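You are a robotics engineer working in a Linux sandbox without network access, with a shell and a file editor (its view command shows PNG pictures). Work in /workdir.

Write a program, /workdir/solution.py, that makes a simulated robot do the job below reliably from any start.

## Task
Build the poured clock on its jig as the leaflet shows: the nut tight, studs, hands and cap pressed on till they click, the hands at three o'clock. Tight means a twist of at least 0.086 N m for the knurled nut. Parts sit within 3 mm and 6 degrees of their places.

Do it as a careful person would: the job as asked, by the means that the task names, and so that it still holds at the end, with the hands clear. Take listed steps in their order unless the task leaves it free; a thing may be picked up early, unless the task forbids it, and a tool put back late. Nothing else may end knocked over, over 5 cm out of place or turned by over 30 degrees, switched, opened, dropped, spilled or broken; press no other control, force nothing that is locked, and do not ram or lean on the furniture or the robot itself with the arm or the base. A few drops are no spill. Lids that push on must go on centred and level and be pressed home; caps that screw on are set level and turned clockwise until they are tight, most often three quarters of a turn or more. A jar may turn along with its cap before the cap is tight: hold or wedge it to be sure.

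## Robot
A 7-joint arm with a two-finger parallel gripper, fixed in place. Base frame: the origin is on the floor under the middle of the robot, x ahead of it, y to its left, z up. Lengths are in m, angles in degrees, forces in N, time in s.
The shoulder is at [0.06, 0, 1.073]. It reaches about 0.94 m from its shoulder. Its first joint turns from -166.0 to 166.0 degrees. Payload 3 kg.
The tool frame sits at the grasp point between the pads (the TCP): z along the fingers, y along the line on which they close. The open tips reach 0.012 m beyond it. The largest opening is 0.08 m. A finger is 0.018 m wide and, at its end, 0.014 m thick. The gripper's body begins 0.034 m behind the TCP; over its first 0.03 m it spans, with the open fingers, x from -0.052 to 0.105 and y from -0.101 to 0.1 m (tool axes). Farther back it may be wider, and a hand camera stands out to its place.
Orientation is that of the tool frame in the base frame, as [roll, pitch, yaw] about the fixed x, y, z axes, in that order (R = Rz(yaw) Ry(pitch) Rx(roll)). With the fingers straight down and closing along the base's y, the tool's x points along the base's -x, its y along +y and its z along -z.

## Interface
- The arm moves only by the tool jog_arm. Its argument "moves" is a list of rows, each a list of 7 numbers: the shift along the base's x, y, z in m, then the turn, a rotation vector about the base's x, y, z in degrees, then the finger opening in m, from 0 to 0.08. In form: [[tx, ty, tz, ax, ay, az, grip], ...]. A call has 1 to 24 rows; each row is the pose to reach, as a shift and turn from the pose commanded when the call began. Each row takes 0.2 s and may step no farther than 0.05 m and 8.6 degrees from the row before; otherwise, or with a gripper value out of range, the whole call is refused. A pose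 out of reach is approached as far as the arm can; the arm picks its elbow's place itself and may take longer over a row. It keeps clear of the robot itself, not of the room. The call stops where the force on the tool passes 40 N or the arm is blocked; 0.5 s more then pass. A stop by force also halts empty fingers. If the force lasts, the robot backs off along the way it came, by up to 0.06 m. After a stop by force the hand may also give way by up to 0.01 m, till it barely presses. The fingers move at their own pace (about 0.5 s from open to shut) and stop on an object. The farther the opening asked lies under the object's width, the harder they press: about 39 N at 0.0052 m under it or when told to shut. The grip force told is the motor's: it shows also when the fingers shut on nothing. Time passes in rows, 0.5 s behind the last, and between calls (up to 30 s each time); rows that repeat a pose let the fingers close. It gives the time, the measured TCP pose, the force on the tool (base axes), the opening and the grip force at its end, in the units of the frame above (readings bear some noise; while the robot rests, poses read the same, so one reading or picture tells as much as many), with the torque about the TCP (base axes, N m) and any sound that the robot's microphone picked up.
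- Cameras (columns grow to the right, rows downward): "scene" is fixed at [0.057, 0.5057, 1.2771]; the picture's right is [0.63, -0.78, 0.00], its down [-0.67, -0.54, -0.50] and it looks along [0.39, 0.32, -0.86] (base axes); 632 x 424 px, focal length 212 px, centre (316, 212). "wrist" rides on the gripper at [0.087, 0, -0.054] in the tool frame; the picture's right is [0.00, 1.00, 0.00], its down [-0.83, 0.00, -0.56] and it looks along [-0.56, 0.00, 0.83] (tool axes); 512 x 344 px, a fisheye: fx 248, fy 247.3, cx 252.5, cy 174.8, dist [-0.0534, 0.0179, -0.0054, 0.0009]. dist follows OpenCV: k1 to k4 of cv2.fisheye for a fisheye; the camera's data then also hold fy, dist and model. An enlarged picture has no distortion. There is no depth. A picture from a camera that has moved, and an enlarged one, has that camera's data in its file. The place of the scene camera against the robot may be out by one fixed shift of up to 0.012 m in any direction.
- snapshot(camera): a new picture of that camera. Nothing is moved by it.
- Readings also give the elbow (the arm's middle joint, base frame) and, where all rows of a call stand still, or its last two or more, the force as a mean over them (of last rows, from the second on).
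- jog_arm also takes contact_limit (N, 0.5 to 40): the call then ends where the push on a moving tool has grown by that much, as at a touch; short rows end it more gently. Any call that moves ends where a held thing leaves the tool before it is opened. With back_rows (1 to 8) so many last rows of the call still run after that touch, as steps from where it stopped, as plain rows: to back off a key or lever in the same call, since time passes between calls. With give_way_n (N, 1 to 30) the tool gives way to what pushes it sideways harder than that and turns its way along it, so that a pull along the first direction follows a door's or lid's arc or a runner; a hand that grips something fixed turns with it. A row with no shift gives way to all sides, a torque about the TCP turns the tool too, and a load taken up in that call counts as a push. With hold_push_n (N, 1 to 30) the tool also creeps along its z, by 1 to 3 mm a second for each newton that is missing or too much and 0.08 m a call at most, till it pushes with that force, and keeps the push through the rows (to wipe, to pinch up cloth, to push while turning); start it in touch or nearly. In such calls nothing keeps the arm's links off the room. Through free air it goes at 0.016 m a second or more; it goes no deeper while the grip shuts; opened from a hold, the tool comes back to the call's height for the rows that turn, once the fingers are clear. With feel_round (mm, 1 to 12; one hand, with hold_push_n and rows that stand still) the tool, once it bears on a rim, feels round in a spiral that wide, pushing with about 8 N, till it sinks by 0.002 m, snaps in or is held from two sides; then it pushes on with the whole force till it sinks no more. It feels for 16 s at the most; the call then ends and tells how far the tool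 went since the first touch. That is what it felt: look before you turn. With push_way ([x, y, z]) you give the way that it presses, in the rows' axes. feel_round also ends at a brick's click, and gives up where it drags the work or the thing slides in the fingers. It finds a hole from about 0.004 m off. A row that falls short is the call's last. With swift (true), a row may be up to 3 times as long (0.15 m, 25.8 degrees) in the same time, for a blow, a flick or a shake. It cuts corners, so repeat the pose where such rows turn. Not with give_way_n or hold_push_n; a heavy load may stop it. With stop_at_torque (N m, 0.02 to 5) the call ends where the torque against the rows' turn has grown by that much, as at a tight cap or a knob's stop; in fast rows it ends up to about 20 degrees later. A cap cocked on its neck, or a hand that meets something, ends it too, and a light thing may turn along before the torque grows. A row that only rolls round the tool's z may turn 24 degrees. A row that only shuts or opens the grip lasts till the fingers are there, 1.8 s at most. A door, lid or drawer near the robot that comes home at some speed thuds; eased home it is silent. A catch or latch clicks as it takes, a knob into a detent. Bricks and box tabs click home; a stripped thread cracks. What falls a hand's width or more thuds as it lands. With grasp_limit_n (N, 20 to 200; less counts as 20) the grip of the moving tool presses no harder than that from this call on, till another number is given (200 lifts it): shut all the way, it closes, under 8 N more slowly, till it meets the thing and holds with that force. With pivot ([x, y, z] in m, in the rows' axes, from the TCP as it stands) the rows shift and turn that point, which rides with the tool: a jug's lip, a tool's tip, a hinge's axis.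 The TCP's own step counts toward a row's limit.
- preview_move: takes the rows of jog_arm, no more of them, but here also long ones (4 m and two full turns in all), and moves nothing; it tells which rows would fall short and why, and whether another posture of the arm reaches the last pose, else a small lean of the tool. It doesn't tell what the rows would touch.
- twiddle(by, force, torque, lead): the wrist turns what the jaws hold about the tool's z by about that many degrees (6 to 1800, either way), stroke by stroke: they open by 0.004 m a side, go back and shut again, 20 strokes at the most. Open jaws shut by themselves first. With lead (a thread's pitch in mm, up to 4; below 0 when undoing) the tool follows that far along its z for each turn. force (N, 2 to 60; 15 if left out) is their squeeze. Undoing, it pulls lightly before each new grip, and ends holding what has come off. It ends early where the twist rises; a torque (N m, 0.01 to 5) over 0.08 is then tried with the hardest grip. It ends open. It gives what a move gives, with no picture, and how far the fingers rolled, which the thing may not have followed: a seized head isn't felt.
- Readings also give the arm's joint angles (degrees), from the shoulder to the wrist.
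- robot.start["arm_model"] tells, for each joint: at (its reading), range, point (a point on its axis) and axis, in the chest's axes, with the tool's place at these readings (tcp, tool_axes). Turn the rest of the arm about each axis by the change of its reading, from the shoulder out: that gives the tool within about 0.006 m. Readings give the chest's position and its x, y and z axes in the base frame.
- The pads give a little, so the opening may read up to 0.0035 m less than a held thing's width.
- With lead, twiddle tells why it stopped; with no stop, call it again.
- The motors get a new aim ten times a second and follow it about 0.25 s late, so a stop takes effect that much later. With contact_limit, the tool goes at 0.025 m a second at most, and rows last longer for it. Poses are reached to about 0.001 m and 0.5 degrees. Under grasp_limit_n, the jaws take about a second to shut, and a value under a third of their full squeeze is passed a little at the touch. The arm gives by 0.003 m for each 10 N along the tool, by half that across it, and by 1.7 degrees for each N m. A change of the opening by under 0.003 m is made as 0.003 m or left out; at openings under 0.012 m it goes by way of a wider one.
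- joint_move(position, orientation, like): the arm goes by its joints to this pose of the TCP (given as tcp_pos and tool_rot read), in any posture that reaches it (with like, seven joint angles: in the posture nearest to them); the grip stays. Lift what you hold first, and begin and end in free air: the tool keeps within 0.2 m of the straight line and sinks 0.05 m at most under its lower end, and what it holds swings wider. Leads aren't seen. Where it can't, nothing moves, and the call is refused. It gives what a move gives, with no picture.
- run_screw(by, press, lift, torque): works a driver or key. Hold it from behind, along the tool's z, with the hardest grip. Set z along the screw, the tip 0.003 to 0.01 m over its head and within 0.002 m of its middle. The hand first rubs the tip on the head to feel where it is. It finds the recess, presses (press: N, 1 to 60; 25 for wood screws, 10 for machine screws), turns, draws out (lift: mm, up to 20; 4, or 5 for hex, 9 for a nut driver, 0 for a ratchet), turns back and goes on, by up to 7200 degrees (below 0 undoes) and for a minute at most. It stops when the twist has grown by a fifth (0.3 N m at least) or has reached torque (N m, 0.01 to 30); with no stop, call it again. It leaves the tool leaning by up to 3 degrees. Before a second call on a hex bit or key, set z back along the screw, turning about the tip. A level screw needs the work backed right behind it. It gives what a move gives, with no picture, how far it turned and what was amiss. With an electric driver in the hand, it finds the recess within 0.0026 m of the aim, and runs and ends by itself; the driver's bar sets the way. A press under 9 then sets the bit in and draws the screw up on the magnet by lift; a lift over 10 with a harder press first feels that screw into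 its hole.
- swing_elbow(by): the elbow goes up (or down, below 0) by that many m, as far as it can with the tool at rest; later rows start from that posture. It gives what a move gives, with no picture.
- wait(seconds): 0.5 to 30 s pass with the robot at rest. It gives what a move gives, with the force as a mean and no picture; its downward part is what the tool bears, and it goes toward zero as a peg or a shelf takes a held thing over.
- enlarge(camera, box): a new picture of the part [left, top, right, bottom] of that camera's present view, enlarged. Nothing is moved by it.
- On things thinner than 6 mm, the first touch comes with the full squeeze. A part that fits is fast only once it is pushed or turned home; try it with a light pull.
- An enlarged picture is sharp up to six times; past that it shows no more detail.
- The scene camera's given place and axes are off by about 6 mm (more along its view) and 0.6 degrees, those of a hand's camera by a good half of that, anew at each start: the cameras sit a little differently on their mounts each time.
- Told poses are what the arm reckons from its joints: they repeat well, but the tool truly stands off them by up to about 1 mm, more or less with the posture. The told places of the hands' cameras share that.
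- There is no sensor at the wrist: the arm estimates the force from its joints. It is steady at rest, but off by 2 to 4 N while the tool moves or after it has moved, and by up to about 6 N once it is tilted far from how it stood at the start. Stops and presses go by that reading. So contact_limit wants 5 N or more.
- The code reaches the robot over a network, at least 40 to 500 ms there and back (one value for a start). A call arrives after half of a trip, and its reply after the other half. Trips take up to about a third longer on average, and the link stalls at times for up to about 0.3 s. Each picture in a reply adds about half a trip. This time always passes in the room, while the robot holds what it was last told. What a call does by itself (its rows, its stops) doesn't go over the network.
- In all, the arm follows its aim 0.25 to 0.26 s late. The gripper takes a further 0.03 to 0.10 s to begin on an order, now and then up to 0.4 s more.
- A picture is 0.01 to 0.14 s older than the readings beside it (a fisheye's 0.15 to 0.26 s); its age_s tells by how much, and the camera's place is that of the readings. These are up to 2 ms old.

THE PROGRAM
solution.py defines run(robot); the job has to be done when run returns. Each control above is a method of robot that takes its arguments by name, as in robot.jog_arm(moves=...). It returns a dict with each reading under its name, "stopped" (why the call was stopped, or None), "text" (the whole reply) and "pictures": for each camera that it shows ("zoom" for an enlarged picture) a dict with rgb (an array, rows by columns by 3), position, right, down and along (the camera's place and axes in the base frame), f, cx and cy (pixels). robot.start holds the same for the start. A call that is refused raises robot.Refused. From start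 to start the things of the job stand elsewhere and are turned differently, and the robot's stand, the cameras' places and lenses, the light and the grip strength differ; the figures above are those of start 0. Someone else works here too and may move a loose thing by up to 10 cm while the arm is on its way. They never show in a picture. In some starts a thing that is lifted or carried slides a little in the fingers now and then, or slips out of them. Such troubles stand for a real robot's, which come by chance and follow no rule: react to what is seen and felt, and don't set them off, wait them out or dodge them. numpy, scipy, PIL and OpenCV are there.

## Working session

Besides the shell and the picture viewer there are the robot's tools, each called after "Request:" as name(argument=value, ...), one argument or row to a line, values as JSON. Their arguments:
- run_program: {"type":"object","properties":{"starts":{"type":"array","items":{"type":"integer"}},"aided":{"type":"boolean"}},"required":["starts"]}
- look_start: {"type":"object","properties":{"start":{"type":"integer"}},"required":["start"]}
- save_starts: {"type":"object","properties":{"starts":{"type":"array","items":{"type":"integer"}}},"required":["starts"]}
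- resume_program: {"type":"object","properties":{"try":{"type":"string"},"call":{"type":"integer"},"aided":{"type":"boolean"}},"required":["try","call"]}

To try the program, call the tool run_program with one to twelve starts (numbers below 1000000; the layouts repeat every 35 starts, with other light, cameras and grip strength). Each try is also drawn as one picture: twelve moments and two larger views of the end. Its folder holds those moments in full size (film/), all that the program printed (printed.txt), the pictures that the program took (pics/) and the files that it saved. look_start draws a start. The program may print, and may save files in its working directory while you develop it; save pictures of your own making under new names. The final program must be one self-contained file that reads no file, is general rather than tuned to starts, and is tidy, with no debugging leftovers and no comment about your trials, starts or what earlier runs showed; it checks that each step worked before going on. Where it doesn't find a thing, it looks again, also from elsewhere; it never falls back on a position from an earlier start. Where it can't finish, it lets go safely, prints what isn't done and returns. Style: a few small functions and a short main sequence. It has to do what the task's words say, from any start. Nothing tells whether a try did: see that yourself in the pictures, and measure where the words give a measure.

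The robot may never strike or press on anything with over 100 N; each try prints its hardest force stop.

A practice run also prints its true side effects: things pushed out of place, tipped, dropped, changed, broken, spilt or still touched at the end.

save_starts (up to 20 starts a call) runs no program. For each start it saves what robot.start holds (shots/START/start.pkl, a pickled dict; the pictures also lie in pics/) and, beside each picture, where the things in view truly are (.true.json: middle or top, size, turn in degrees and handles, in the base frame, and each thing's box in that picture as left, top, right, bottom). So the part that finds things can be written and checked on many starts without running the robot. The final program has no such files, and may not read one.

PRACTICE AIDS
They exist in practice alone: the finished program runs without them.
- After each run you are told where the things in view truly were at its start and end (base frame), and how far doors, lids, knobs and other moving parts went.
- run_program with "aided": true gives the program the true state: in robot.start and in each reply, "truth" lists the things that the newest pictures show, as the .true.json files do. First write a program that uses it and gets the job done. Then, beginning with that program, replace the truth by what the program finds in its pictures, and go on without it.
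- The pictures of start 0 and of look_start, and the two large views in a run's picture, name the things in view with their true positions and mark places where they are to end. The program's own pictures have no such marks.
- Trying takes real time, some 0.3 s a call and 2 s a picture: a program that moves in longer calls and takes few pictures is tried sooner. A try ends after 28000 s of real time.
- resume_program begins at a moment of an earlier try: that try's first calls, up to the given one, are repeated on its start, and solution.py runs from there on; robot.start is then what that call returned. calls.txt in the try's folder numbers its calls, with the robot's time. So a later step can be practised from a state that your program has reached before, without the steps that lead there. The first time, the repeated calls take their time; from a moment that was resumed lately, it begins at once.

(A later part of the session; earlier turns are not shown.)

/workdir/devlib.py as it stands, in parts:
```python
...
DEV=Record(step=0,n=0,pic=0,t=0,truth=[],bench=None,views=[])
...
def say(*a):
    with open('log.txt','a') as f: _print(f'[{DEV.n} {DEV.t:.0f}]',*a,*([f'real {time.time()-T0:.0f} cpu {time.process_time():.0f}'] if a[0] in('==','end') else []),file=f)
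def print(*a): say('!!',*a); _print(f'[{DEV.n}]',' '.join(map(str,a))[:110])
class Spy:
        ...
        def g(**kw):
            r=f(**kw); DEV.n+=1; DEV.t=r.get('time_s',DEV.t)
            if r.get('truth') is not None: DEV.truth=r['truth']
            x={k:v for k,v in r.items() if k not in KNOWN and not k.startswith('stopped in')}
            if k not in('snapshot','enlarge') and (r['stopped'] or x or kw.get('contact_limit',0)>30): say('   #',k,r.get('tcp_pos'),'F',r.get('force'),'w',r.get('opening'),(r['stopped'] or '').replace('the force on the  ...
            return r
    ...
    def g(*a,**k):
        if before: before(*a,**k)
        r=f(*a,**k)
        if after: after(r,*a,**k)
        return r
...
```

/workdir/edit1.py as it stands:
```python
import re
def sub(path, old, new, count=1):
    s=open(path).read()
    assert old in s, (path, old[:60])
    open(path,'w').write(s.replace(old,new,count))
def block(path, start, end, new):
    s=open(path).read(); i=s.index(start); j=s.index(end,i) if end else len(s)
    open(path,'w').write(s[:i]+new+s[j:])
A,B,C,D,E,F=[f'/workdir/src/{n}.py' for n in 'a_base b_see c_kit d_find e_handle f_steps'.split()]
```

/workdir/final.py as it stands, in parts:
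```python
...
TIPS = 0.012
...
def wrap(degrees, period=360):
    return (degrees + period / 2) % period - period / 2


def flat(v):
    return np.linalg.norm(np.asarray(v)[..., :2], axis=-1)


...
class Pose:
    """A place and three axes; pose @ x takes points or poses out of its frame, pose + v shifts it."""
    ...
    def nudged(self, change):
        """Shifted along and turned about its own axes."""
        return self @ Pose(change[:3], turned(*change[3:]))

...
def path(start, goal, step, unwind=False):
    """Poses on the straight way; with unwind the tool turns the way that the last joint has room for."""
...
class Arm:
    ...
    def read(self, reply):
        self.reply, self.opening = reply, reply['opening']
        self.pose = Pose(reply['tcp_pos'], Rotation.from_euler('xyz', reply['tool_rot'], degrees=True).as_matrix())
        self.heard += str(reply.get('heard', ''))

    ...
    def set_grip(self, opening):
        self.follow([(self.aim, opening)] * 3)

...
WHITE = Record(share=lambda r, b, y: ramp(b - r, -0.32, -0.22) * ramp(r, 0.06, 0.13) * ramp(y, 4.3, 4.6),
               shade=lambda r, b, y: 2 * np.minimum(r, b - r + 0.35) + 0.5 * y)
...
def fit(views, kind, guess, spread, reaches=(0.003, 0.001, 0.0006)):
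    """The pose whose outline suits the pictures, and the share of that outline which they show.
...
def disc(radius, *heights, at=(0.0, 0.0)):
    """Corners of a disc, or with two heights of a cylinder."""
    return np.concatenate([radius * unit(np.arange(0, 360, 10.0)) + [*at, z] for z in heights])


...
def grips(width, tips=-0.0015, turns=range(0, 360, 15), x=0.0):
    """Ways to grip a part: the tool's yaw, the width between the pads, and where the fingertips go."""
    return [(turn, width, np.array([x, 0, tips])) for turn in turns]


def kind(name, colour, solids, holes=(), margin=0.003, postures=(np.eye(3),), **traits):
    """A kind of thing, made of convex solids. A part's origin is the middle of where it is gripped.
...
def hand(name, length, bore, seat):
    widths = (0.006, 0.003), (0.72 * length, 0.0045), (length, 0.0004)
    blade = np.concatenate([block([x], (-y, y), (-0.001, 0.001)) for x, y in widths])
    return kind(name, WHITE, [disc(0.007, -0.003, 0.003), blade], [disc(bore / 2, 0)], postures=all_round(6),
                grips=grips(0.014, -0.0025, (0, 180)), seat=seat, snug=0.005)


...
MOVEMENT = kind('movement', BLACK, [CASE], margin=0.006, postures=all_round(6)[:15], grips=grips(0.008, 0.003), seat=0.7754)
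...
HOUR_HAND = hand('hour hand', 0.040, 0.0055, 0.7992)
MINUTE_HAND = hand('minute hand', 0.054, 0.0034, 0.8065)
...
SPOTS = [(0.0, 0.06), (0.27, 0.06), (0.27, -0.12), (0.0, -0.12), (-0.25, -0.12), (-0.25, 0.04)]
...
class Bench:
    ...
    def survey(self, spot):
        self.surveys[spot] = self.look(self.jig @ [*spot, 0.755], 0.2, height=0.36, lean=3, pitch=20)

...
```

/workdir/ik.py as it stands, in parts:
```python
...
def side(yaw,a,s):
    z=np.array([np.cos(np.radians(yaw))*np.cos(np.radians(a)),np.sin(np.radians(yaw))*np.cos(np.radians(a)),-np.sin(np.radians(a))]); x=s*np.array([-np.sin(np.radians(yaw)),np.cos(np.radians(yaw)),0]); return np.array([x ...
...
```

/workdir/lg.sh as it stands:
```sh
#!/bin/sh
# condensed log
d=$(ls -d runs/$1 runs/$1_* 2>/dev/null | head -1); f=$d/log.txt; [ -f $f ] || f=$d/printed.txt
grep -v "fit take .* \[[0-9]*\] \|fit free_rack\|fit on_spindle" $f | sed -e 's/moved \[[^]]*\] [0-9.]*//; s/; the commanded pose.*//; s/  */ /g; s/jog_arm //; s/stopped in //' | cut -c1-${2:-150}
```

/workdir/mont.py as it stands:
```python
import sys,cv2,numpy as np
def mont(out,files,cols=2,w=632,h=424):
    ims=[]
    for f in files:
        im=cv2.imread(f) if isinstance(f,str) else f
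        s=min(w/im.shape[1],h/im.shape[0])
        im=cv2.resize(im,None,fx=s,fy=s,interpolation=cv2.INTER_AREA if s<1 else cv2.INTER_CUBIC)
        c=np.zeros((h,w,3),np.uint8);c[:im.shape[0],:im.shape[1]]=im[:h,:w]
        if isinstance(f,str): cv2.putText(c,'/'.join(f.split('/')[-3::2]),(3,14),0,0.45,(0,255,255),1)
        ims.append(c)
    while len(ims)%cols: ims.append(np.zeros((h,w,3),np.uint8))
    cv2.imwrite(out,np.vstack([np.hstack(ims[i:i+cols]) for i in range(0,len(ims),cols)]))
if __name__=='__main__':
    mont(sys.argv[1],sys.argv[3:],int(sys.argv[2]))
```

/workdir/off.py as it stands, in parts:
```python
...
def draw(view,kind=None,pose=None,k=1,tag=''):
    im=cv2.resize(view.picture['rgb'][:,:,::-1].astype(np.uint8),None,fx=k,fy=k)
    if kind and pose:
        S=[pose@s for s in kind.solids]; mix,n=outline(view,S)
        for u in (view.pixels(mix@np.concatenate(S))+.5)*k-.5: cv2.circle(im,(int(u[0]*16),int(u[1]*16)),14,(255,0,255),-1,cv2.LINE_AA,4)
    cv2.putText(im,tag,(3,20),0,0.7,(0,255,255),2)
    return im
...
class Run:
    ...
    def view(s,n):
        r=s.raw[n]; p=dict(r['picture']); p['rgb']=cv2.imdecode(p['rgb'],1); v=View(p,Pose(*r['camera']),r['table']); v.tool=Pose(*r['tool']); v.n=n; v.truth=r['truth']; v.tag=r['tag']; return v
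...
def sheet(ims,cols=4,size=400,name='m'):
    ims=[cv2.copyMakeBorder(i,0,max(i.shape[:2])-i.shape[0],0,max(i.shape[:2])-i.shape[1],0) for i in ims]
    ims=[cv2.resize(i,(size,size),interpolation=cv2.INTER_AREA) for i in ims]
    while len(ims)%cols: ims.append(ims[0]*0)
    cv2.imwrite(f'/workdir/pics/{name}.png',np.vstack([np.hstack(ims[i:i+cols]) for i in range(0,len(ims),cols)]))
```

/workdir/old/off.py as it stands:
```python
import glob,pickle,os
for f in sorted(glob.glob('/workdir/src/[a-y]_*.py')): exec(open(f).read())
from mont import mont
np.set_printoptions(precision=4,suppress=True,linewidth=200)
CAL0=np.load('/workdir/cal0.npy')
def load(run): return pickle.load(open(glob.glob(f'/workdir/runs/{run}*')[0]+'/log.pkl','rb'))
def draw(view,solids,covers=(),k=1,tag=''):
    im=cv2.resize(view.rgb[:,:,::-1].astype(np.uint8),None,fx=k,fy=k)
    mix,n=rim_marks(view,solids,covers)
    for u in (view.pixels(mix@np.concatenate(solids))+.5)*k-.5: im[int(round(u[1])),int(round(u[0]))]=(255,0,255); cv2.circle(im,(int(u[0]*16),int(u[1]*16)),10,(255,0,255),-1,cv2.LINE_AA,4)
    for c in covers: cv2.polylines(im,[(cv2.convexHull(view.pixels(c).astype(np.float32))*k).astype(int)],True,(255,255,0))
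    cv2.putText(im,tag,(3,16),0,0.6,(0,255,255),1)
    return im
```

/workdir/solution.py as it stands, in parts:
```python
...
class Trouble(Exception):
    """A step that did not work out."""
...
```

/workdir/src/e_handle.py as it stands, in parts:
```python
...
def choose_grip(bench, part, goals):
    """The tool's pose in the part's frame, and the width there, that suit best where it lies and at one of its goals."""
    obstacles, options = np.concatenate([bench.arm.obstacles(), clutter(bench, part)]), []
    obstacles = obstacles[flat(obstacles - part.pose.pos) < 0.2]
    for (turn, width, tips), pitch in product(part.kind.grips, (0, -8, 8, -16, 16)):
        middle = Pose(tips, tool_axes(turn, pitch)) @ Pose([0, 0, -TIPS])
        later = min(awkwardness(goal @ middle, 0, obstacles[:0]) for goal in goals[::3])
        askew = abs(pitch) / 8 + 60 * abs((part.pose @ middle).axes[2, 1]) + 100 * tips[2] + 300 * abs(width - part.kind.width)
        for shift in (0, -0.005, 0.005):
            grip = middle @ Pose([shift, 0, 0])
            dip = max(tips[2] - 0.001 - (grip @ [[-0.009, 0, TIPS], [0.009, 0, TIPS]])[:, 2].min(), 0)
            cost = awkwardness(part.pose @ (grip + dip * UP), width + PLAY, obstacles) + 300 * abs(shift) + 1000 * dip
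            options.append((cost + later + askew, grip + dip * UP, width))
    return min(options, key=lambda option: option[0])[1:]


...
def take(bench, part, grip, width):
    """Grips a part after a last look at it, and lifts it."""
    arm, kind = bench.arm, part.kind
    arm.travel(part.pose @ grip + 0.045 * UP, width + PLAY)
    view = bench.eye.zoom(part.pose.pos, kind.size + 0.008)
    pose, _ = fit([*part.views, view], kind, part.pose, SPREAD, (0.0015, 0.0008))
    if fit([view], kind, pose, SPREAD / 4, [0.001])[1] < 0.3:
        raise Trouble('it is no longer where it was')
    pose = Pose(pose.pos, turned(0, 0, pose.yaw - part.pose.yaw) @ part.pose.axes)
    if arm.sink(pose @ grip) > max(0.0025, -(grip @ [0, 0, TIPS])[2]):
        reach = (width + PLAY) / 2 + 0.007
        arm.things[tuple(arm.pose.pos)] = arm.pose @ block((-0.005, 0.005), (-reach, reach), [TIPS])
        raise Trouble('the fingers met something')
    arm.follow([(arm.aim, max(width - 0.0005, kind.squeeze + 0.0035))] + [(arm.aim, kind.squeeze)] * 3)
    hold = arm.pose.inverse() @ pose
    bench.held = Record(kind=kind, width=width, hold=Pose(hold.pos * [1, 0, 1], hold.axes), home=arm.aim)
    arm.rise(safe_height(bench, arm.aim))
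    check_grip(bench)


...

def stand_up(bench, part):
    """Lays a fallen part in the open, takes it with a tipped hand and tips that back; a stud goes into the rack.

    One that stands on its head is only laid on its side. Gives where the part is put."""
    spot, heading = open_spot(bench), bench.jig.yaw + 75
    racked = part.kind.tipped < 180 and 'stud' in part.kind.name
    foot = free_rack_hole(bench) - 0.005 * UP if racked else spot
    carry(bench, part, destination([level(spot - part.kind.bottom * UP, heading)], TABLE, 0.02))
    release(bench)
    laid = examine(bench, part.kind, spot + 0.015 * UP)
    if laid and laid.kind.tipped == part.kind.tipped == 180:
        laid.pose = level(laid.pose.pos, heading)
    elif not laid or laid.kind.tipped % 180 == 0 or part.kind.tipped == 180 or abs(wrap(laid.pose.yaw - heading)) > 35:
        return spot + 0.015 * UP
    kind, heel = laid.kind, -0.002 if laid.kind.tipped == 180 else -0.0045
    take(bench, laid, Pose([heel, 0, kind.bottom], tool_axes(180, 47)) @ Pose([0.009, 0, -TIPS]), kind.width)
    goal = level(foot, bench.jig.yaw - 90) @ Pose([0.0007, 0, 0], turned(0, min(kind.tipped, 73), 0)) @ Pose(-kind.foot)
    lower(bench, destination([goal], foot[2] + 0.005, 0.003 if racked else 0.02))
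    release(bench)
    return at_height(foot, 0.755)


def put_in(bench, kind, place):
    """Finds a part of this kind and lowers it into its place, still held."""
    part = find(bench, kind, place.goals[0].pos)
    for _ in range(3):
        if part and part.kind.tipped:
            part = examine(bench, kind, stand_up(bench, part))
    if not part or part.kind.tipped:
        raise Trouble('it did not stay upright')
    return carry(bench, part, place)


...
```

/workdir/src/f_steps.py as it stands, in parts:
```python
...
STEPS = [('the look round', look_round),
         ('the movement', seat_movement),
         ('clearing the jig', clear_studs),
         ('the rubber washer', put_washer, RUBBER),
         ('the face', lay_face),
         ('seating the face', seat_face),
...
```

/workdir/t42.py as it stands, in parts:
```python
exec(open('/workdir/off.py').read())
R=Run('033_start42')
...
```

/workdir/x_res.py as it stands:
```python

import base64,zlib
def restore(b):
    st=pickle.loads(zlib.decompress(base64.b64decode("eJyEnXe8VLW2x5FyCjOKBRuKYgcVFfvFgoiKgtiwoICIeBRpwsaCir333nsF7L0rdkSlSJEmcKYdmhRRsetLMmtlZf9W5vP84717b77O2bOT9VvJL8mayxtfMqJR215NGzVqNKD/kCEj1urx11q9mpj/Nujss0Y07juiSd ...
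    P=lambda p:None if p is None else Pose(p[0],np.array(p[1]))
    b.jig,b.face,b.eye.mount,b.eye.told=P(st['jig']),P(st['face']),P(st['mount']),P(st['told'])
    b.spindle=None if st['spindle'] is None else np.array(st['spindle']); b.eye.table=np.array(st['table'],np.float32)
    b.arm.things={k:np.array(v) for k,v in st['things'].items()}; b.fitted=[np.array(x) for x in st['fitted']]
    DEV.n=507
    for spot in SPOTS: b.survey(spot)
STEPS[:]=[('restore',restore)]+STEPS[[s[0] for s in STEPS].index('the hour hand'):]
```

```bash
cd /workdir && cp -r src old/src_033 && cat > ed37.py <<'E'
from edit1 import *
sub(C,"""                grips=grips(0.014, -0.0025, (0, 180)), seat=seat, snug=0.005)""",
"""                grips=ways, seat=seat, snug=0.005)""")
sub(C,"""    return kind(name, WHITE, [disc(0.007, -0.003, 0.003), blade]""",
"""    ways = [way for width, x in ((0.014, 0), (0.009, 0.02), (0.009, 0.03)) for way in grips(width, -0.0025, (0, 180), x)]
    return kind(name, WHITE, [disc(0.007, -0.003, 0.003), blade]""")
sub(E,"""+ 100 * tips[2] + 300 * abs(width - part.kind.width)
""","""+ 100 * tips[2]
        askew += 150 * flat(tips) + 300 * abs(width - part.kind.width)
""")
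sub(E,"""max(0.0025, -(grip @ [0, 0, TIPS])[2]):""","""max(0.0025, 0.0015 - (grip @ [0, 0, TIPS])[2]):""")
sub(E,'''def stand_up(bench, part):
    """Lays a fallen part in the open, takes it with a tipped hand and tips that back; a stud goes into the rack.

    One that stands on its head is only laid on its side. Gives where the part is put."""''',
'''def stand_up(bench, part):
    """Lays a part in the open. If it has fallen over, the tipped hand then takes it and is tipped back.

    A stud goes into the rack, but one that stands on its head is only laid on its side. Gives where the part is put."""''')
sub(E,'''def put_in(bench, kind, place):''','''def is_hemmed_in(bench, part, place):
    """Tells whether the part can only be taken far from its middle."""
    return flat(choose_grip(bench, part, place.goals)[0].pos) > 0.012


def put_in(bench, kind, place):''')
sub(E,"""        if part and part.kind.tipped:
            part = examine""","""        if part and (part.kind.tipped or is_hemmed_in(bench, part, place)):
            part = examine""")
E
python3 ed37.py && cat > rs.py <<'E'
# rs.py RUN call stepname [RUN call stepname ...] -> x_res.py : restores the bench at that call and goes on from that step
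import sys,pickle,base64,zlib,re
exec(open('/workdir/off.py').read())
L=lambda x: x.tolist() if isinstance(x,np.ndarray) else x
out=[]
a=sys.argv[1:]
for run,call,step in zip(a[::3],a[1::3],a[2::3]):
    R=Run(run); call=int(call); st=[s for s in R.states if s['call']<=call][-1]
    st={k:L(v) for k,v in st.items()}
    st['things']={k:np.round(v,4).tolist() for k,v in st['things'].items()}
    st['fitted']=[L(x) for x in st.get('fitted',([st['spindle']] if st['spindle'] is not None else [])+[np.mean(v,0) for k,v in st['things'].items() if isinstance(k,int)])]
    ts=[(abs(int(m[1])-call),int(m[2])) for m in re.finditer(r'^\[(\d+) (\d+)\]',open(R.dir+'/log.txt').read(),re.M)]
    step,_,last=step.partition('..')
    st.update(t=min(ts)[1],at=call,first=step,last=last or 'the cap',run=run); out.append(st); print(run,'state of call',st['call'],'time',st['t'])
blob=base64.b64encode(zlib.compress(pickle.dumps(out,2))).decode()
open('/workdir/x_res.py','w').write(f'''
import base64,zlib
def restore(b):
    st=DEV.st; say('resumed',st['run'])
    P=lambda p:None if p is None else Pose(p[0],np.array(p[1]))
    b.jig,b.face,b.eye.mount,b.eye.told=P(st['jig']),P(st['face']),P(st['mount']),P(st['told'])
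    b.spindle=None if st['spindle'] is None else np.array(st['spindle']); b.eye.table=np.array(st['table'],np.float32)
    b.arm.things={{k:np.array(v) for k,v in st['things'].items()}}; b.fitted=[np.array(x) for x in st['fitted']]
    DEV.n=st['at']; b.sag=st.get('sag',0.0)
    b.arm.set_grip(max(b.arm.grip,0.02))
    for spot in SPOTS: b.survey(spot)
_run2=run
def run(robot):
    DEV.st=min(pickle.loads(zlib.decompress(base64.b64decode("{blob}"))),key=lambda s:abs(s['t']-robot.start['time_s']))
    names=[s[0] for s in STEPS]
    STEPS[:]=[('restore',restore)]+STEPS[names.index(DEV.st['first']):names.index(DEV.st['last'])+1]
    _run2(robot)
''')
E
./lg.sh 032_start7 170 | awk -F'[][ ]' '$2>=636 && $2<=680' | head -40
```

```text
[640 1500] fit examine white stud 0 [176, 177] [ 0.7625 -0.2338 0.7628] yaw -0.0 tilt 32.1 q 0.66 
[640 1500] fit examine hour hand 0 [176, 177] [ 0.7629 -0.234 0.7586] yaw 9.0 tilt 0.0 q 0.79 
[640 1500] fit examine minute hand 0 [176, 177] [ 0.7627 -0.234 0.759 ] yaw 8.6 tilt 0.0 q 0.98 | true [23.3 4. 1. ] yaw -81.0 tilt 0 z [0.757, 0.763]
[640 1500] grip at [0.384 0.077 0.759] yaw 8 lean 0 shift 0 tips -2.5 w 0.014 clear [71. 67. 47. 41. 52.] over -45
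[642 1505] fit take minute hand [176, 177, 178] [ 0.7627 -0.2338 0.7594] yaw 8.7 tilt 1.2 q 0.98 | true [23.3 3.8 0.6] yaw -81.0 tilt 0 z [0.757, 0.763]
[647 1521] fit take_aim minute hand [179] [0.6843 0.1511 0.8338] yaw -3.1 tilt 0.1 q 0.38 
[647 1521] held [-0.3905 -0. 9.5636] w 0.0123 25.8 aim-pose [ 0.3289 -0.4542 0.1358] [31, 35, -18, 106, 16, 42, 5]
[649 1525] # [0.6847, 0.1504, 0.8272] F [-1.7, -1.3, -0.4] w 0.0123 row 3: touch
[650 1533] # [0.684, 0.1493, 0.8167] F [-1.4, 0.6, -0.8] w 0.0123 row 3: it sank and bears again, or is held from two sides; {'the tool went since the first touch': [-0.0
[651 1534] lowered: tool-goal [0. 0. 0.8371] F [1.0, 2.2, -0.8]
[652 1536] # [0.6842, 0.1493, 0.8166] F [-0.8, 1.4, 5.5] w 0.0123 
[653 1537] # [0.6844, 0.1493, 0.8165] F [-3.2, 1.1, 11.3] w 0.0123 
[654 1539] # [0.6842, 0.1493, 0.8154] F [-4.7, 0.6, 16.1] w 0.0123 {'heard': 'snap'}
[655 1540] pressed True [ 0.1 -0.1 -0.6629]
[656 1542] == aim_hand minute hand 12 real 2491 cpu 109
[661 1547] grip at [ 0.001 -0. 0.806] yaw -21 lean 0 shift -5 tips -2.5 w 0.014 clear [ -6. 8. 35. 42. 100.] over -152
[665 1558] !! aim_hand: the minute hand had to be turned
[667 1561] == aim_hand minute hand 12 real 2515 cpu 110
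[671 1565] grip at [ 0. -0. 0.806] yaw -19 lean 0 shift -5 tips -2.5 w 0.014 clear [ -6. 8. 35. 42. 100.] over -152
[675 1575] !! aim_hand: the minute hand had to be turned
[677 1578] == aim_hand minute hand 12 real 2536 cpu 110
```

```bash
cd /workdir && python3 rs.py 033_start47 509 'the hour hand..the hour hand' 033_start45 508 'the hour hand..the hour hand' 033_start46 556 'the minute hand..the minute hand' 033_start43 167 'the rubber washer..the rubber washer' 032_start7 656 'the minute hand' && cat >> x_res.py <<'E'
_find0=find
def find(b,kind,goal):
    if DEV.st['run']=='032_start7' and not DEV.__dict__.get('once'):
        DEV.once=True; raise Trouble('(skip the search)')
    return _find0(b,kind,goal)
E
cat mk.sh; ./mk.sh x_res.py; python3 -c "import ast;ast.parse(open('solution.py').read())"
```

```text
033_start47 state of call 495 time 1094
033_start45 state of call 494 time 1101
033_start46 state of call 542 time 1272
033_start43 state of call 153 time 335
032_start7 state of call 656 time 1542
#!/bin/sh
cat src/[a-y]_*.py > final.py; cat final.py devlib.py $1 > solution.py; python3 -c "import ast;ast.parse(open('/workdir/solution.py').read())"; wc -l final.py
1276 final.py
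```

Request:
resume_program(
  try="033_start47",
  call=509,
  aided=true,
)

```text
start 47: the program ran to its end; ended at 1209 s after 65 calls; force stops 0; side effects: none; picture: runs/034_start47/film.png
truly, at the start (base frame, m): clock movement middle [-0.002, 0.697, 0.769], turned 64.0 degrees; heart clock face middle [0.146, 0.796, 0.776], turned -47.0 degrees; rubber washer middle [0.382, 0.247, 0.758], turned 138.0 degrees; knurled nut middle [0.415, 0.285, 0.761], turned 138.0 degrees; hour hand middle [0.457, 0.314, 0.76], turned -42.0 degrees; minute hand middle [0.53, 0.314, 0.76], turned -42.0 degrees
truly, at the end (base frame, m): clock movement middle [0.279, 0.633, 0.787], turned -45.0 degrees; heart clock face middle [0.268, 0.622, 0.781], turned -46.0 degrees; gold hour stud middle [0.348, 0.491, 0.755], turned 130.0 degrees; gold hour stud middle [0.315, 0.668, 0.786], turned 98.0 degrees; gold hour stud middle [0.372, 0.496, 0.762], turned 123.0 degrees; gold hour stud middle [0.314, 0.583, 0.786], turned 128.0 degrees; white hour stud middle [0.286, 0.568, 0.786], turned 54.0 degrees; white hour stud middle [0.495, 0.559, 0.748], turned 24.0 degrees; white hour stud middle [0.484, 0.591, 0.748], turned -139.0 degrees; white hour stud middle [0.214, 0.642, 0.786], turned 161.0 degrees; white hour stud middle [0.33, 0.641, 0.786], turned -66.0 degrees; white hour stud middle [0.257, 0.684, 0.786], turned 179.0 degrees; white hour stud middle [0.468, 0.621, 0.748], turned -14.0 degrees; white hour stud middle [0.536, 0.535, 0.748], turned 147.0 degrees; knurled nut middle [0.272, 0.626, 0.79], turned 120.0 degrees; hour hand middle [0.283, 0.614, 0.8], turned -46.0 degrees
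```

Request:
resume_program(
  try="032_start7",
  call=656,
  aided=true,
)

```text
start 7: the program ran to its end; ended at 1973 s after 237 calls; force stops 0; side effects: none; picture: runs/035_start7/film.png
truly, at the start (base frame, m): clock movement middle [0.512, 0.185, 0.769], turned 95.0 degrees; heart clock face middle [0.669, 0.442, 0.776], turned -100.0 degrees; rubber washer middle [0.629, -0.188, 0.758], turned 99.0 degrees; brass washer middle [0.638, -0.247, 0.758], turned 99.0 degrees; gold hour stud middle [0.703, 0.055, 0.748], turned 119.0 degrees; gold hour stud middle [0.658, -0.034, 0.755], turned 95.0 degrees; gold hour stud middle [0.661, -0.067, 0.755], turned 95.0 degrees; knurled nut middle [0.679, -0.181, 0.761], turned 99.0 degrees; hour hand middle [0.73, -0.185, 0.76], turned -81.0 degrees; minute hand middle [0.786, -0.23, 0.76], turned -81.0 degrees; stud rack middle [0.692, -0.047, 0.747], turned -85.0 degrees
truly, at the end (base frame, m): heart clock face middle [0.683, 0.145, 0.788], turned -74.0 degrees; gold hour stud middle [0.673, 0.204, 0.794], turned 32.0 degrees; gold hour stud middle [0.632, 0.13, 0.796], turned 159.0 degrees; gold hour stud middle [0.706, 0.089, 0.792], turned 169.0 degrees; gold hour stud middle [0.747, 0.163, 0.79], turned 159.0 degrees; white hour stud middle [0.647, 0.188, 0.795], turned 5.0 degrees; white hour stud middle [0.675, 0.088, 0.794], turned 123.0 degrees; white hour stud middle [0.631, 0.161, 0.796], turned -140.0 degrees; white hour stud middle [0.733, 0.105, 0.791], turned 127.0 degrees; white hour stud middle [0.731, 0.19, 0.791], turned -153.0 degrees; white hour stud middle [0.704, 0.205, 0.792], turned 49.0 degrees; white hour stud middle [0.648, 0.104, 0.795],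 turned 2.0 degrees; white hour stud middle [0.748, 0.132, 0.79], turned 150.0 degrees; knurled nut middle [0.689, 0.147, 0.797], turned 145.0 degrees; hour hand middle [0.694, 0.131, 0.806], turned -75.0 degrees; minute hand middle [0.713, 0.145, 0.812], turned -94.0 degrees
[670] crown: (skip the search)
[696] crown: the minute hand does not click
[707] crown: it slipped out of the fingers
[795] crown: no minute hand was found
[890] crown: no minute hand was found
[891] Stopped at the minute hand: crown failed again and again. Not done: the minute hand, the cap
```

Request:
resume_program(
  try="033_start43",
  call=167,
  aided=true,
)

```text
start 43: the program ran to its end; ended at 411 s after 38 calls; force stops 0; side effects: none; picture: runs/036_start43/film.png
truly, at the start (base frame, m): clock movement middle [0.473, -0.116, 0.769], turned -158.0 degrees; heart clock face middle [0.725, -0.002, 0.776], turned -110.0 degrees; rubber washer middle [0.225, -0.34, 0.758], turned 48.0 degrees; brass washer middle [0.185, -0.385, 0.758], turned 48.0 degrees; gold hour stud middle [0.54, -0.322, 0.747], turned 45.0 degrees; gold hour stud middle [0.418, -0.338, 0.755], turned 47.0 degrees; gold hour stud middle [0.396, -0.362, 0.755], turned 47.0 degrees; gold hour stud middle [0.373, -0.386, 0.755], turned 47.0 degrees; white hour stud middle [0.53, -0.428, 0.748], turned -119.0 degrees; white hour stud middle [0.42, -0.384, 0.755], turned 47.0 degrees; white hour stud middle [0.545, -0.489, 0.748], turned 93.0 degrees; white hour stud middle [0.489, -0.359, 0.755], turned 47.0 degrees; white hour stud middle [0.467, -0.383, 0.755], turned 47.0 degrees; white hour stud middle [0.454, -0.459, 0.748], turned -127.0 degrees; white hour stud middle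 [0.46, -0.513, 0.748], turned 37.0 degrees; knurled nut middle [0.263, -0.374, 0.761], turned 48.0 degrees
truly, at the end (base frame, m): clock movement middle [0.597, -0.244, 0.787], turned -135.0 degrees; heart clock face middle [0.725, -0.002, 0.776], turned -110.0 degrees; rubber washer middle [0.59, -0.237, 0.775], turned 99.0 degrees; gold hour stud middle [0.469, -0.33, 0.755], turned 61.0 degrees; gold hour stud middle [0.422, -0.33, 0.755], turned 44.0 degrees; gold hour stud middle [0.399, -0.353, 0.755], turned 45.0 degrees; gold hour stud middle [0.376, -0.377, 0.755], turned 45.0 degrees; white hour stud middle [0.53, -0.428, 0.748], turned -119.0 degrees; white hour stud middle [0.446, -0.307, 0.755], turned 76.0 degrees; white hour stud middle [0.422, -0.377, 0.755], turned 45.0 degrees; white hour stud middle [0.545, -0.489, 0.748], turned 93.0 degrees; white hour stud middle [0.492, -0.354, 0.755], turned 44.0 degrees; white hour stud middle [0.468, -0.377, 0.755], turned 44.0 degrees; white hour stud middle [0.454, -0.459, 0.748], turned -127.0 degrees; white hour stud middle [0.46, -0.513, 0.748], turned 37.0 degrees; knurled nut middle [0.263, -0.374, 0.761], turned 48.0 degrees
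```

```bash
cd /workdir; ls runs | tail -5
```

```text
033_start53
033_start54
034_start47
035_start7
036_start43
```

```bash
cd /workdir && ./lg.sh 035_start7 190 | head -40; ./lg.sh 034_start47 170 | head -40;  ./lg.sh 033_start43 170 | grep -n "40 N\|!!" | head
```

```text
[0 0] resumed 032_start7
[670 1563] == crown minute hand 12 real 1832 cpu 3
[670 1563] !! crown: (skip the search)
[671 1565] == crown minute hand 12 real 1834 cpu 3
[675 1570] on_spindle minute hand (array([-0.7126, 0.1261, -1.1098]), np.float64(-19.2), np.float64(0.63), '')
[675 1570] grip at [ 0. -0. 0.805] yaw -22 lean 0 shift 20 tips -2.5 w 0.009 clear [ 9. 7. 34. 41. 99.] over -132
[677 1574] fit take minute hand [7, 8, 9] [0.6847 0.1499 0.8058] yaw -21.1 tilt 0.7 q 0.64 
[682 1584] fit take_aim minute hand [10] [0.6856 0.1504 0.834 ] yaw -2.1 tilt 0.4 q 0.69 
[682 1584] held [19.973 0.0228 9.897 ] w 0.0066 31.3 aim-pose [ 0.0818 -0.3192 0.1832] [28, 38, -16, 101, 14, 44, 7]
[684 1589] # [0.7059, 0.1486, 0.8207] F [-2.5, 0.0, -3.6] w 0.0066 row 8: touch
[684 1589] lowered: tool-goal [ 0.3934 -0.395 4.1787] F [-2.5, 0.0, -3.6]
[685 1591] # [0.7059, 0.1493, 0.8198] F [-3.0, -1.5, 7.3] w 0.0068 
[686 1593] # [0.7061, 0.1496, 0.8193] F [-4.7, -2.0, 11.6] w 0.0068 
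[687 1594] # [0.7064, 0.1494, 0.8186] F [-5.7, -2.6, 14.6] w 0.0068 
[688 1596] # [0.7072, 0.1496, 0.8176] F [-6.1, -1.8, 20.0] w 0.0068 
[689 1597] # [0.7083, 0.1498, 0.8163] F [-5.0, -2.5, 21.5] w 0.0068 
[690 1599] # [0.708, 0.15, 0.8133] F [-4.5, -0.9, 22.0] w 0.007 
[691 1600] pressed False [ 0.4934 0.605 -1.0213]
[696 1608] # [0.6855, 0.1502, 0.8287] F [-2.7, 0.1, 0.0] w 0.0077 row 4: touch
[696 1608] touch 7.2
[696 1608] !! crown: the minute hand does not click
[698 1612] == crown minute hand 12 real 1926 cpu 4
[702 1616] on_spindle minute hand (array([-1.1539, 0.5455, 2.4666]), np.float64(-1.2), np.float64(0.66), '')
[702 1616] grip at [-0. -0.001 0.809] yaw -4 lean 0 shift 20 tips -2.5 w 0.009 clear [ 9. 10. 37. 44. 102.] over -130
[704 1619] fit take minute hand [11, 12, 13] [0.6839 0.1506 0.8089] yaw -3.4 tilt 1.2 q 0.75 
[707 1627] # [0.7037, 0.149, 0.8412] F [-1.8, 0.6, -0.1] w 0.0 row 3: the held thing left the tool
[707 1627] !! crown: it slipped out of the fingers
[709 1630] == crown minute hand 12 real 1948 cpu 5
[713 1635] on_spindle minute hand None
[739 1684] fit examine white stud 90 [27, 28] [0.697 0.1205 0.8003] yaw -69.7 tilt 0.0 q 0.61 | true [ 36. -15.5 -9.3] yaw 127.0 tilt 3 z [0.782, 0.799]
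[751 1705] fit examine white stud 0 [33, 34] [0.6317 0.1611 0.8005] yaw -0.0 tilt 0.0 q 0.84 | true [-0.7 -0.1 -4.5] yaw -140.0 tilt 3 z [0.787, 0.805]
[751 1705] fit examine white stud 90 [33, 34] [0.6327 0.1615 0.7995] yaw -170.7 tilt 0.0 q 0.56 | true [-1.7 -0.5 -3.5] yaw -140.0 tilt 3 z [0.787, 0.805]
[757 1717] fit examine hour hand 0 [36, 37] [0.7014 0.146 0.8098] yaw -4.9 tilt 0.0 q 0.57 
[765 1733] fit examine white stud 0 [40, 41] [0.7046 0.2047 0.7961] yaw 0.0 tilt 7.9 q 0.85 | true [-0.6 0.3 -4.1] yaw 49.0 tilt 3 z [0.783, 0.801]
[795 1791] !! crown: no minute hand was found
[796 1794] == crown minute hand 12 real 2161 cpu 40
[800 1799] on_spindle minute hand None
[828 1854] fit examine white stud 90 [71, 72] [0.6954 0.1206 0.8034] yaw -69.2 tilt 0.0 q 0.64 | true [-20.4 -32.6 -9.4] yaw 123.0 tilt 3 z [0.785, 0.802]
[836 1869] fit examine white stud 0 [75, 76] [0.6747 0.088 0.7977] yaw -0.1 tilt 0.0 q 0.82 | true [ 0.3 -0. -3.7] yaw 123.0 tilt 3 z [0.785, 0.802]
[836 1869] fit examine white stud 90 [75, 76] [0.6736 0.0873 0.7973] yaw 20.0 tilt 0.0 q 0.62 | true [ 1.4 0.7 -3.3] yaw 123.0 tilt 3 z [0.785, 0.802]
[0 0] resumed 033_start47
[523 1113] == crown hour hand 3 real 1563 cpu 2
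[529 1122] fit examine hour hand 0 [8, 9] [0.3059 0.5652 0.788 ] yaw -46.0 tilt 0.0 q 0.94 | true [ 12.1 -12.2 0. ] yaw -45.0 tilt 0 z [0.785, 0.791]
[529 1122] fit examine minute hand 0 [8, 9] [0.306 0.5653 0.7884] yaw -48.5 tilt 0.0 q 0.56 
[529 1122] grip at [ 0.067 -0.019 0.788] yaw 89 lean 8 shift -19 tips -2.2 w 0.009 clear [10. 9. 31. 26. 70.] over -168
[529 1122] == stand_up real 1577 cpu 7
[531 1126] grip at [ 0.067 -0.019 0.788] yaw 89 lean 8 shift -19 tips -2.2 w 0.009 clear [10. 9. 31. 26. 70.] over -168
[533 1130] fit take hour hand [8, 9, 11] [0.306 0.5653 0.7876] yaw -45.1 tilt 1.4 q 0.97 | true [ 12. -12.3 0.4] yaw -45.0 tilt 0 z [0.785, 0.791]
[538 1141] fit take_aim hour hand [12] [0.1481 0.5022 0.7584] yaw 29.3 tilt 0.3 q 0.57 | true [14.9 7.8 0.6] yaw 31.0 tilt 1 z [0.755, 0.762]
[538 1141] held [-19.2529 -0.0589 8.2105] w 0.0076 23.8 aim-pose [-0.214 0.3025 -0.2382] [20, 50, 55, 127, -80, 43, -77]
[540 1144] lowered: tool-goal [-0.0995 0.4512 0.0854] F [-0.2, 0.4, 0.1]
[547 1156] fit examine white stud 0 [13, 14] [0.148 0.5026 0.7448] yaw -0.3 tilt 27.6 q 0.57 
[547 1156] fit examine hour hand 0 [13, 14] [0.1482 0.5027 0.742 ] yaw 31.4 tilt 0.0 q 0.98 | true [13.8 8.3 1. ] yaw 32.0 tilt 0 z [0.74, 0.746]
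[547 1156] fit examine minute hand 0 [13, 14] [0.1481 0.5026 0.7426] yaw 31.0 tilt 0.0 q 0.63 
[551 1162] fit examine white stud 0 [15, 16] [0.148 0.5024 0.745 ] yaw -0.1 tilt 29.0 q 0.60 
[551 1162] fit examine hour hand 0 [15, 16] [0.1482 0.5026 0.7421] yaw 31.4 tilt 0.0 q 0.98 | true [13.8 8.4 0.9] yaw 32.0 tilt 0 z [0.74, 0.746]
[551 1162] fit examine minute hand 0 [15, 16] [0.1482 0.5024 0.7427] yaw 31.1 tilt 0.0 q 0.63 
[551 1162] grip at [ 0. -0.175 0.742] yaw 166 lean 0 shift 0 tips -2.5 w 0.014 clear [51. 45. 29. 6. 64.] over -268
[551 1162] grip at [ 0. -0.175 0.742] yaw 166 lean 0 shift 0 tips -2.5 w 0.014 clear [51. 45. 29. 6. 64.] over -268
[551 1162] grip at [ 0. -0.175 0.742] yaw 166 lean 0 shift 0 tips -2.5 w 0.014 clear [51. 45. 29. 6. 64.] over -268
[554 1171] fit take hour hand [15, 16, 17] [0.1481 0.5024 0.7427] yaw 31.6 tilt 1.2 q 0.98 | true [13.9 8.6 0.3] yaw 32.0 tilt 0 z [0.74, 0.746]
[559 1187] fit take_aim hour hand [18] [0.2721 0.6263 0.8339] yaw -46.5 tilt 0.9 q 0.92 | true [ 11.9 -12.3 0.1] yaw -46.0 tilt 0 z [0.831, 0.837]
[559 1187] held [-0.2536 -0.0801 10.2494] w 0.0131 21.8 aim-pose [-0.1926 -0.502 0.2541] [27, 53, 53, 98, -50, 56, -35]
[561 1191] lowered: tool-goal [-0.1981 0.1296 0.8481] F [-0.6, 0.2, 2.0]
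[562 1193] # [0.2716, 0.6257, 0.8102] F [-1.2, -2.5, 8.6] w 0.0131 
[563 1194] # [0.2717, 0.6259, 0.81] F [-1.4, -1.9, 13.9] w 0.0131 
[564 1196] # [0.2716, 0.6257, 0.8092] F [-2.1, -2.9, 17.0] w 0.0131 {'heard': 'snap'}
[565 1196] pressed True [-0.1981 0.2296 -0.2519]
[571 1205] on_spindle hour hand (array([-0.3691, 0.4159, 0.3507]), np.float64(-1.1), np.float64(0.87), '| true [ 11.6 -12. 0.4] yaw -46.0 tilt 0 z [0.796, 0.803]')
[573 1209] end real 1675 cpu 12
19:[48 89] !! seat_movement: it is not in the fingers
59:[167 335] !! put_washer: it is not in the fingers
66:[189 375] !! put_washer: the fingers met something
72:[202 398] !! put_washer: the fingers met something
78:[215 423] !! put_washer: the fingers met something
84:[228 447] !! put_washer: the fingers met something
85:[230 451] !! Stopped at the rubber washer: put_washer failed again and again. Not done: the rubber washer, the face, seating the face, the brass washer, the nut, tighteni
```

```bash
cd /workdir && cat > t_turn.py <<'E'
exec(open('/workdir/off.py').read())
K={k.name:k for k in (MOVEMENT,HOUR_HAND,MINUTE_HAND)}
ims=[]
for d in sorted(glob.glob('runs/03[23]_*')):
    R=Run(os.path.basename(d))
    for f in R.fits:
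        if f['who']=='take_aim' and f['kind'] in K and (f['kind']!='movement' or d.endswith(('1','7'))):
            v=R.view(f['views'][0]); g=Pose(*f['guess']); out=[]
            for t in (0,-8,8,-16,16,-24,24):
                p,q=fit([v],K[f['kind']],g.nudged([0,0,0,0,0,t]),[0.0006,0.0006,0.002,1.5,1.5,3]); out.append((q,wrap(p.yaw-g.yaw),p))
            best=max(out,key=lambda o:o[0])
            print(d[5:],f['kind'][:6],v.n,' '.join(f'{q:.2f}/{y:.0f}' for q,y,_ in out))
            if out[0][0]<0.6: ims.append(draw(v,K[f['kind']],best[2],tag=f'{d[5:]} {best[0]:.2f}'))
sheet(ims[:8],4,400)
E
python3 t_turn.py; for d in runs/033_*; do grep " on_spindle [a-z ]* (\|on_spindle [a-z ]* None" $d/log.txt | grep -v fit | sed 's/array//; s/np.float64//g; s/  */ /g' | cut -c1-130; done | grep -v None
```

```text
032_start0 hour h 150 0.94/0 0.43/-9 0.43/7 0.44/-16 0.41/16 0.41/-23 0.42/25
032_start0 minute 157 0.47/-1 0.44/-7 0.39/8 0.41/-15 0.44/18 0.33/-23 0.44/23
032_start1 moveme 22 0.73/-0 0.69/-1 0.74/-0 0.23/-15 0.24/14 0.28/-25 0.19/24
032_start1 hour h 141 0.93/-0 0.47/-9 0.45/9 0.46/-16 0.46/17 0.40/-24 0.46/24
032_start1 minute 148 0.66/0 0.45/-7 0.45/7 0.50/-16 0.49/17 0.44/-25 0.38/24
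032_start10 hour h 153 0.94/0 0.40/-6 0.47/9 0.44/-18 0.41/18 0.54/-21 0.43/24
032_start10 minute 160 0.54/1 0.39/-8 0.50/7 0.40/-16 0.42/16 0.35/-24 0.38/25
032_start11 moveme 22 0.82/-0 0.81/-0 0.81/0 0.22/-15 0.24/16 0.21/-23 0.24/23
032_start13 hour h 158 0.88/0 0.32/-5 0.37/8 0.39/-18 0.35/16 0.43/-22 0.43/23
032_start13 minute 165 0.36/1 0.39/-9 0.39/9 0.37/-15 0.39/15 0.40/-22 0.32/24
032_start17 moveme 22 0.76/0 0.76/0 0.76/0 0.16/-13 0.21/13 0.16/-24 0.16/21
032_start17 hour h 213 0.94/1 0.42/-10 0.38/6 0.47/-15 0.47/17 0.39/-24 0.44/25
032_start17 minute 220 0.58/-0 0.40/-7 0.45/10 0.44/-16 0.45/18 0.35/-23 0.47/24
032_start2 hour h 144 0.92/0 0.43/-9 0.42/10 0.45/-16 0.40/17 0.39/-24 0.45/24
032_start2 minute 151 0.40/1 0.32/-7 0.31/8 0.39/-18 0.32/17 0.38/-23 0.20/24
032_start4 hour h 143 0.82/0 0.63/-2 0.33/8 0.37/-17 0.32/16 0.41/-21 0.32/24
032_start4 minute 150 0.60/0 0.34/-8 0.34/7 0.36/-17 0.35/16 0.29/-24 0.29/23
032_start6 hour h 156 0.97/-0 0.46/-9 0.50/9 0.45/-16 0.44/18 0.41/-23 0.47/24
032_start6 minute 163 0.61/1 0.53/-7 0.48/7 0.61/-16 0.43/17 0.45/-24 0.45/23
032_start7 moveme 22 0.56/-0 0.57/-1 0.64/0 0.24/-18 0.21/14 0.27/-24 0.25/24
032_start7 hour h 172 0.91/-1 0.84/-1 0.51/8 0.44/-16 0.45/17 0.49/-21 0.44/24
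032_start7 minute 179 0.42/-1 0.48/-7 0.43/8 0.52/-15 0.36/16 0.36/-25 0.31/24
032_start8 hour h 142 0.90/-0 0.90/-1 0.48/9 0.41/-17 0.46/17 0.46/-21 0.51/23
032_start8 minute 149 0.56/1 0.40/-8 0.35/7 0.39/-16 0.41/17 0.37/-23 0.35/22
033_start37 moveme 22 0.74/-0 0.75/-0 0.75/-0 0.26/-13 0.20/15 0.24/-25 0.19/24
033_start37 hour h 141 0.98/0 0.50/-6 0.51/8 0.49/-17 0.47/16 0.50/-21 0.48/25
033_start40 hour h 179 0.95/-0 0.46/-10 0.43/10 0.49/-16 0.46/17 0.41/-23 0.44/26
033_start40 minute 197 0.85/-1 0.39/-9 0.38/8 0.40/-15 0.35/15 0.33/-25 0.39/24
033_start42 hour h 207 0.85/0 0.41/-5 0.43/8 0.38/-17 0.38/17 0.44/-21 0.36/25
033_start46 hour h 147 0.94/0 0.37/-5 0.45/8 0.43/-16 0.41/17 0.44/-22 0.38/25
033_start47 moveme 22 0.81/0 0.81/-0 0.81/0 0.16/-14 0.15/16 0.16/-23 0.19/23
033_start49 hour h 156 0.83/1 0.31/-7 0.81/2 0.31/-16 0.25/15 0.33/-22 0.31/23
033_start49 minute 186 0.63/0 0.43/-9 0.39/8 0.46/-17 0.45/17 0.30/-24 0.37/25
033_start51 moveme 29 0.79/-0 0.79/-0 0.79/0 0.22/-13 0.20/14 0.17/-24 0.15/22
033_start53 hour h 201 0.89/-0 0.43/-9 0.39/6 0.38/-16 0.32/18 0.35/-24 0.35/25
033_start53 minute 208 0.58/-0 0.38/-7 0.38/9 0.35/-16 0.43/16 0.29/-24 0.36/24
[509 1035] on_spindle hour hand (([ 0.2906, 0.3898, -0.4203]), (-0.0), (0.94), '| true [ -0.5 -16.2 1.2] yaw -93.0 tilt 0 z [0.796
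[689 1309] on_spindle cap (([0.0253, 0.0591, 0.1495]), (-0.0), (0.96), '| true [0.5 0.7 0.9] yaw 140.0 tilt 0 z [0.81, 0.822]')
[592 1366] on_spindle hour hand (([-0.3397, -0.1462, 0.4682]), (-0.7), (0.92), '')
[647 1484] on_spindle minute hand (([ 0.1424, -0.1099, -0.1971]), (-0.3), (0.8), '')
[672 1538] on_spindle cap (([0.0373, 0.2203, 0.1046]), (-0.1), (0.99), '')
[740 1490] on_spindle hour hand (([ 1.123 , 0.4311, -0.4379]), (-1.5), (0.86), '| true [ -0.7 -16.6 1.2] yaw -92.0 tilt 0 z [0.796
[985 1843] on_spindle cap (([ 0.2373, -0.1829, -0.9339]), (0.0), (0.94), '| true [-1. 0.6 1.9] yaw 87.0 tilt 0 z [0.81, 0.822]')
[542 1238] on_spindle hour hand (([-0.2352, -0.2824, 0.7259]), (-0.0), (0.91), '| true [ 12.6 -12.4 0.1] yaw -46.0 tilt 0 z [0.796
[695 1510] on_spindle cap (([-0.2354, 0.103 , 0.8737]), (0.0), (0.95), '| true [ 0.8 -0.5 0.1] yaw 117.0 tilt 0 z [0.81, 0.822]')
[562 1326] on_spindle hour hand (([-0.2243, 0.1991, 0.1668]), (-0.7), (0.85), '')
[640 1476] on_spindle minute hand (([-0.1791, -0.1861, -0.1222]), (0.1), (0.81), '')
[688 1561] on_spindle cap (([0.3177, 0.1224, 0.9302]), (-0.0), (0.98), '')
[724 1479] on_spindle hour hand (([ 1.1535, 0.8371, -0.2132]), (-0.4), (0.91), '| true [-11.7 -11.6 1. ] yaw -136.0 tilt 0 z [0.79
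[750 1529] on_spindle minute hand (([-0.3426, 0.1253, -0.2657]), (-0.5), (0.79), '')
[819 1639] on_spindle cap (([-0.1681, -0.1864, 0.0254]), (0.0), (0.98), '')
```

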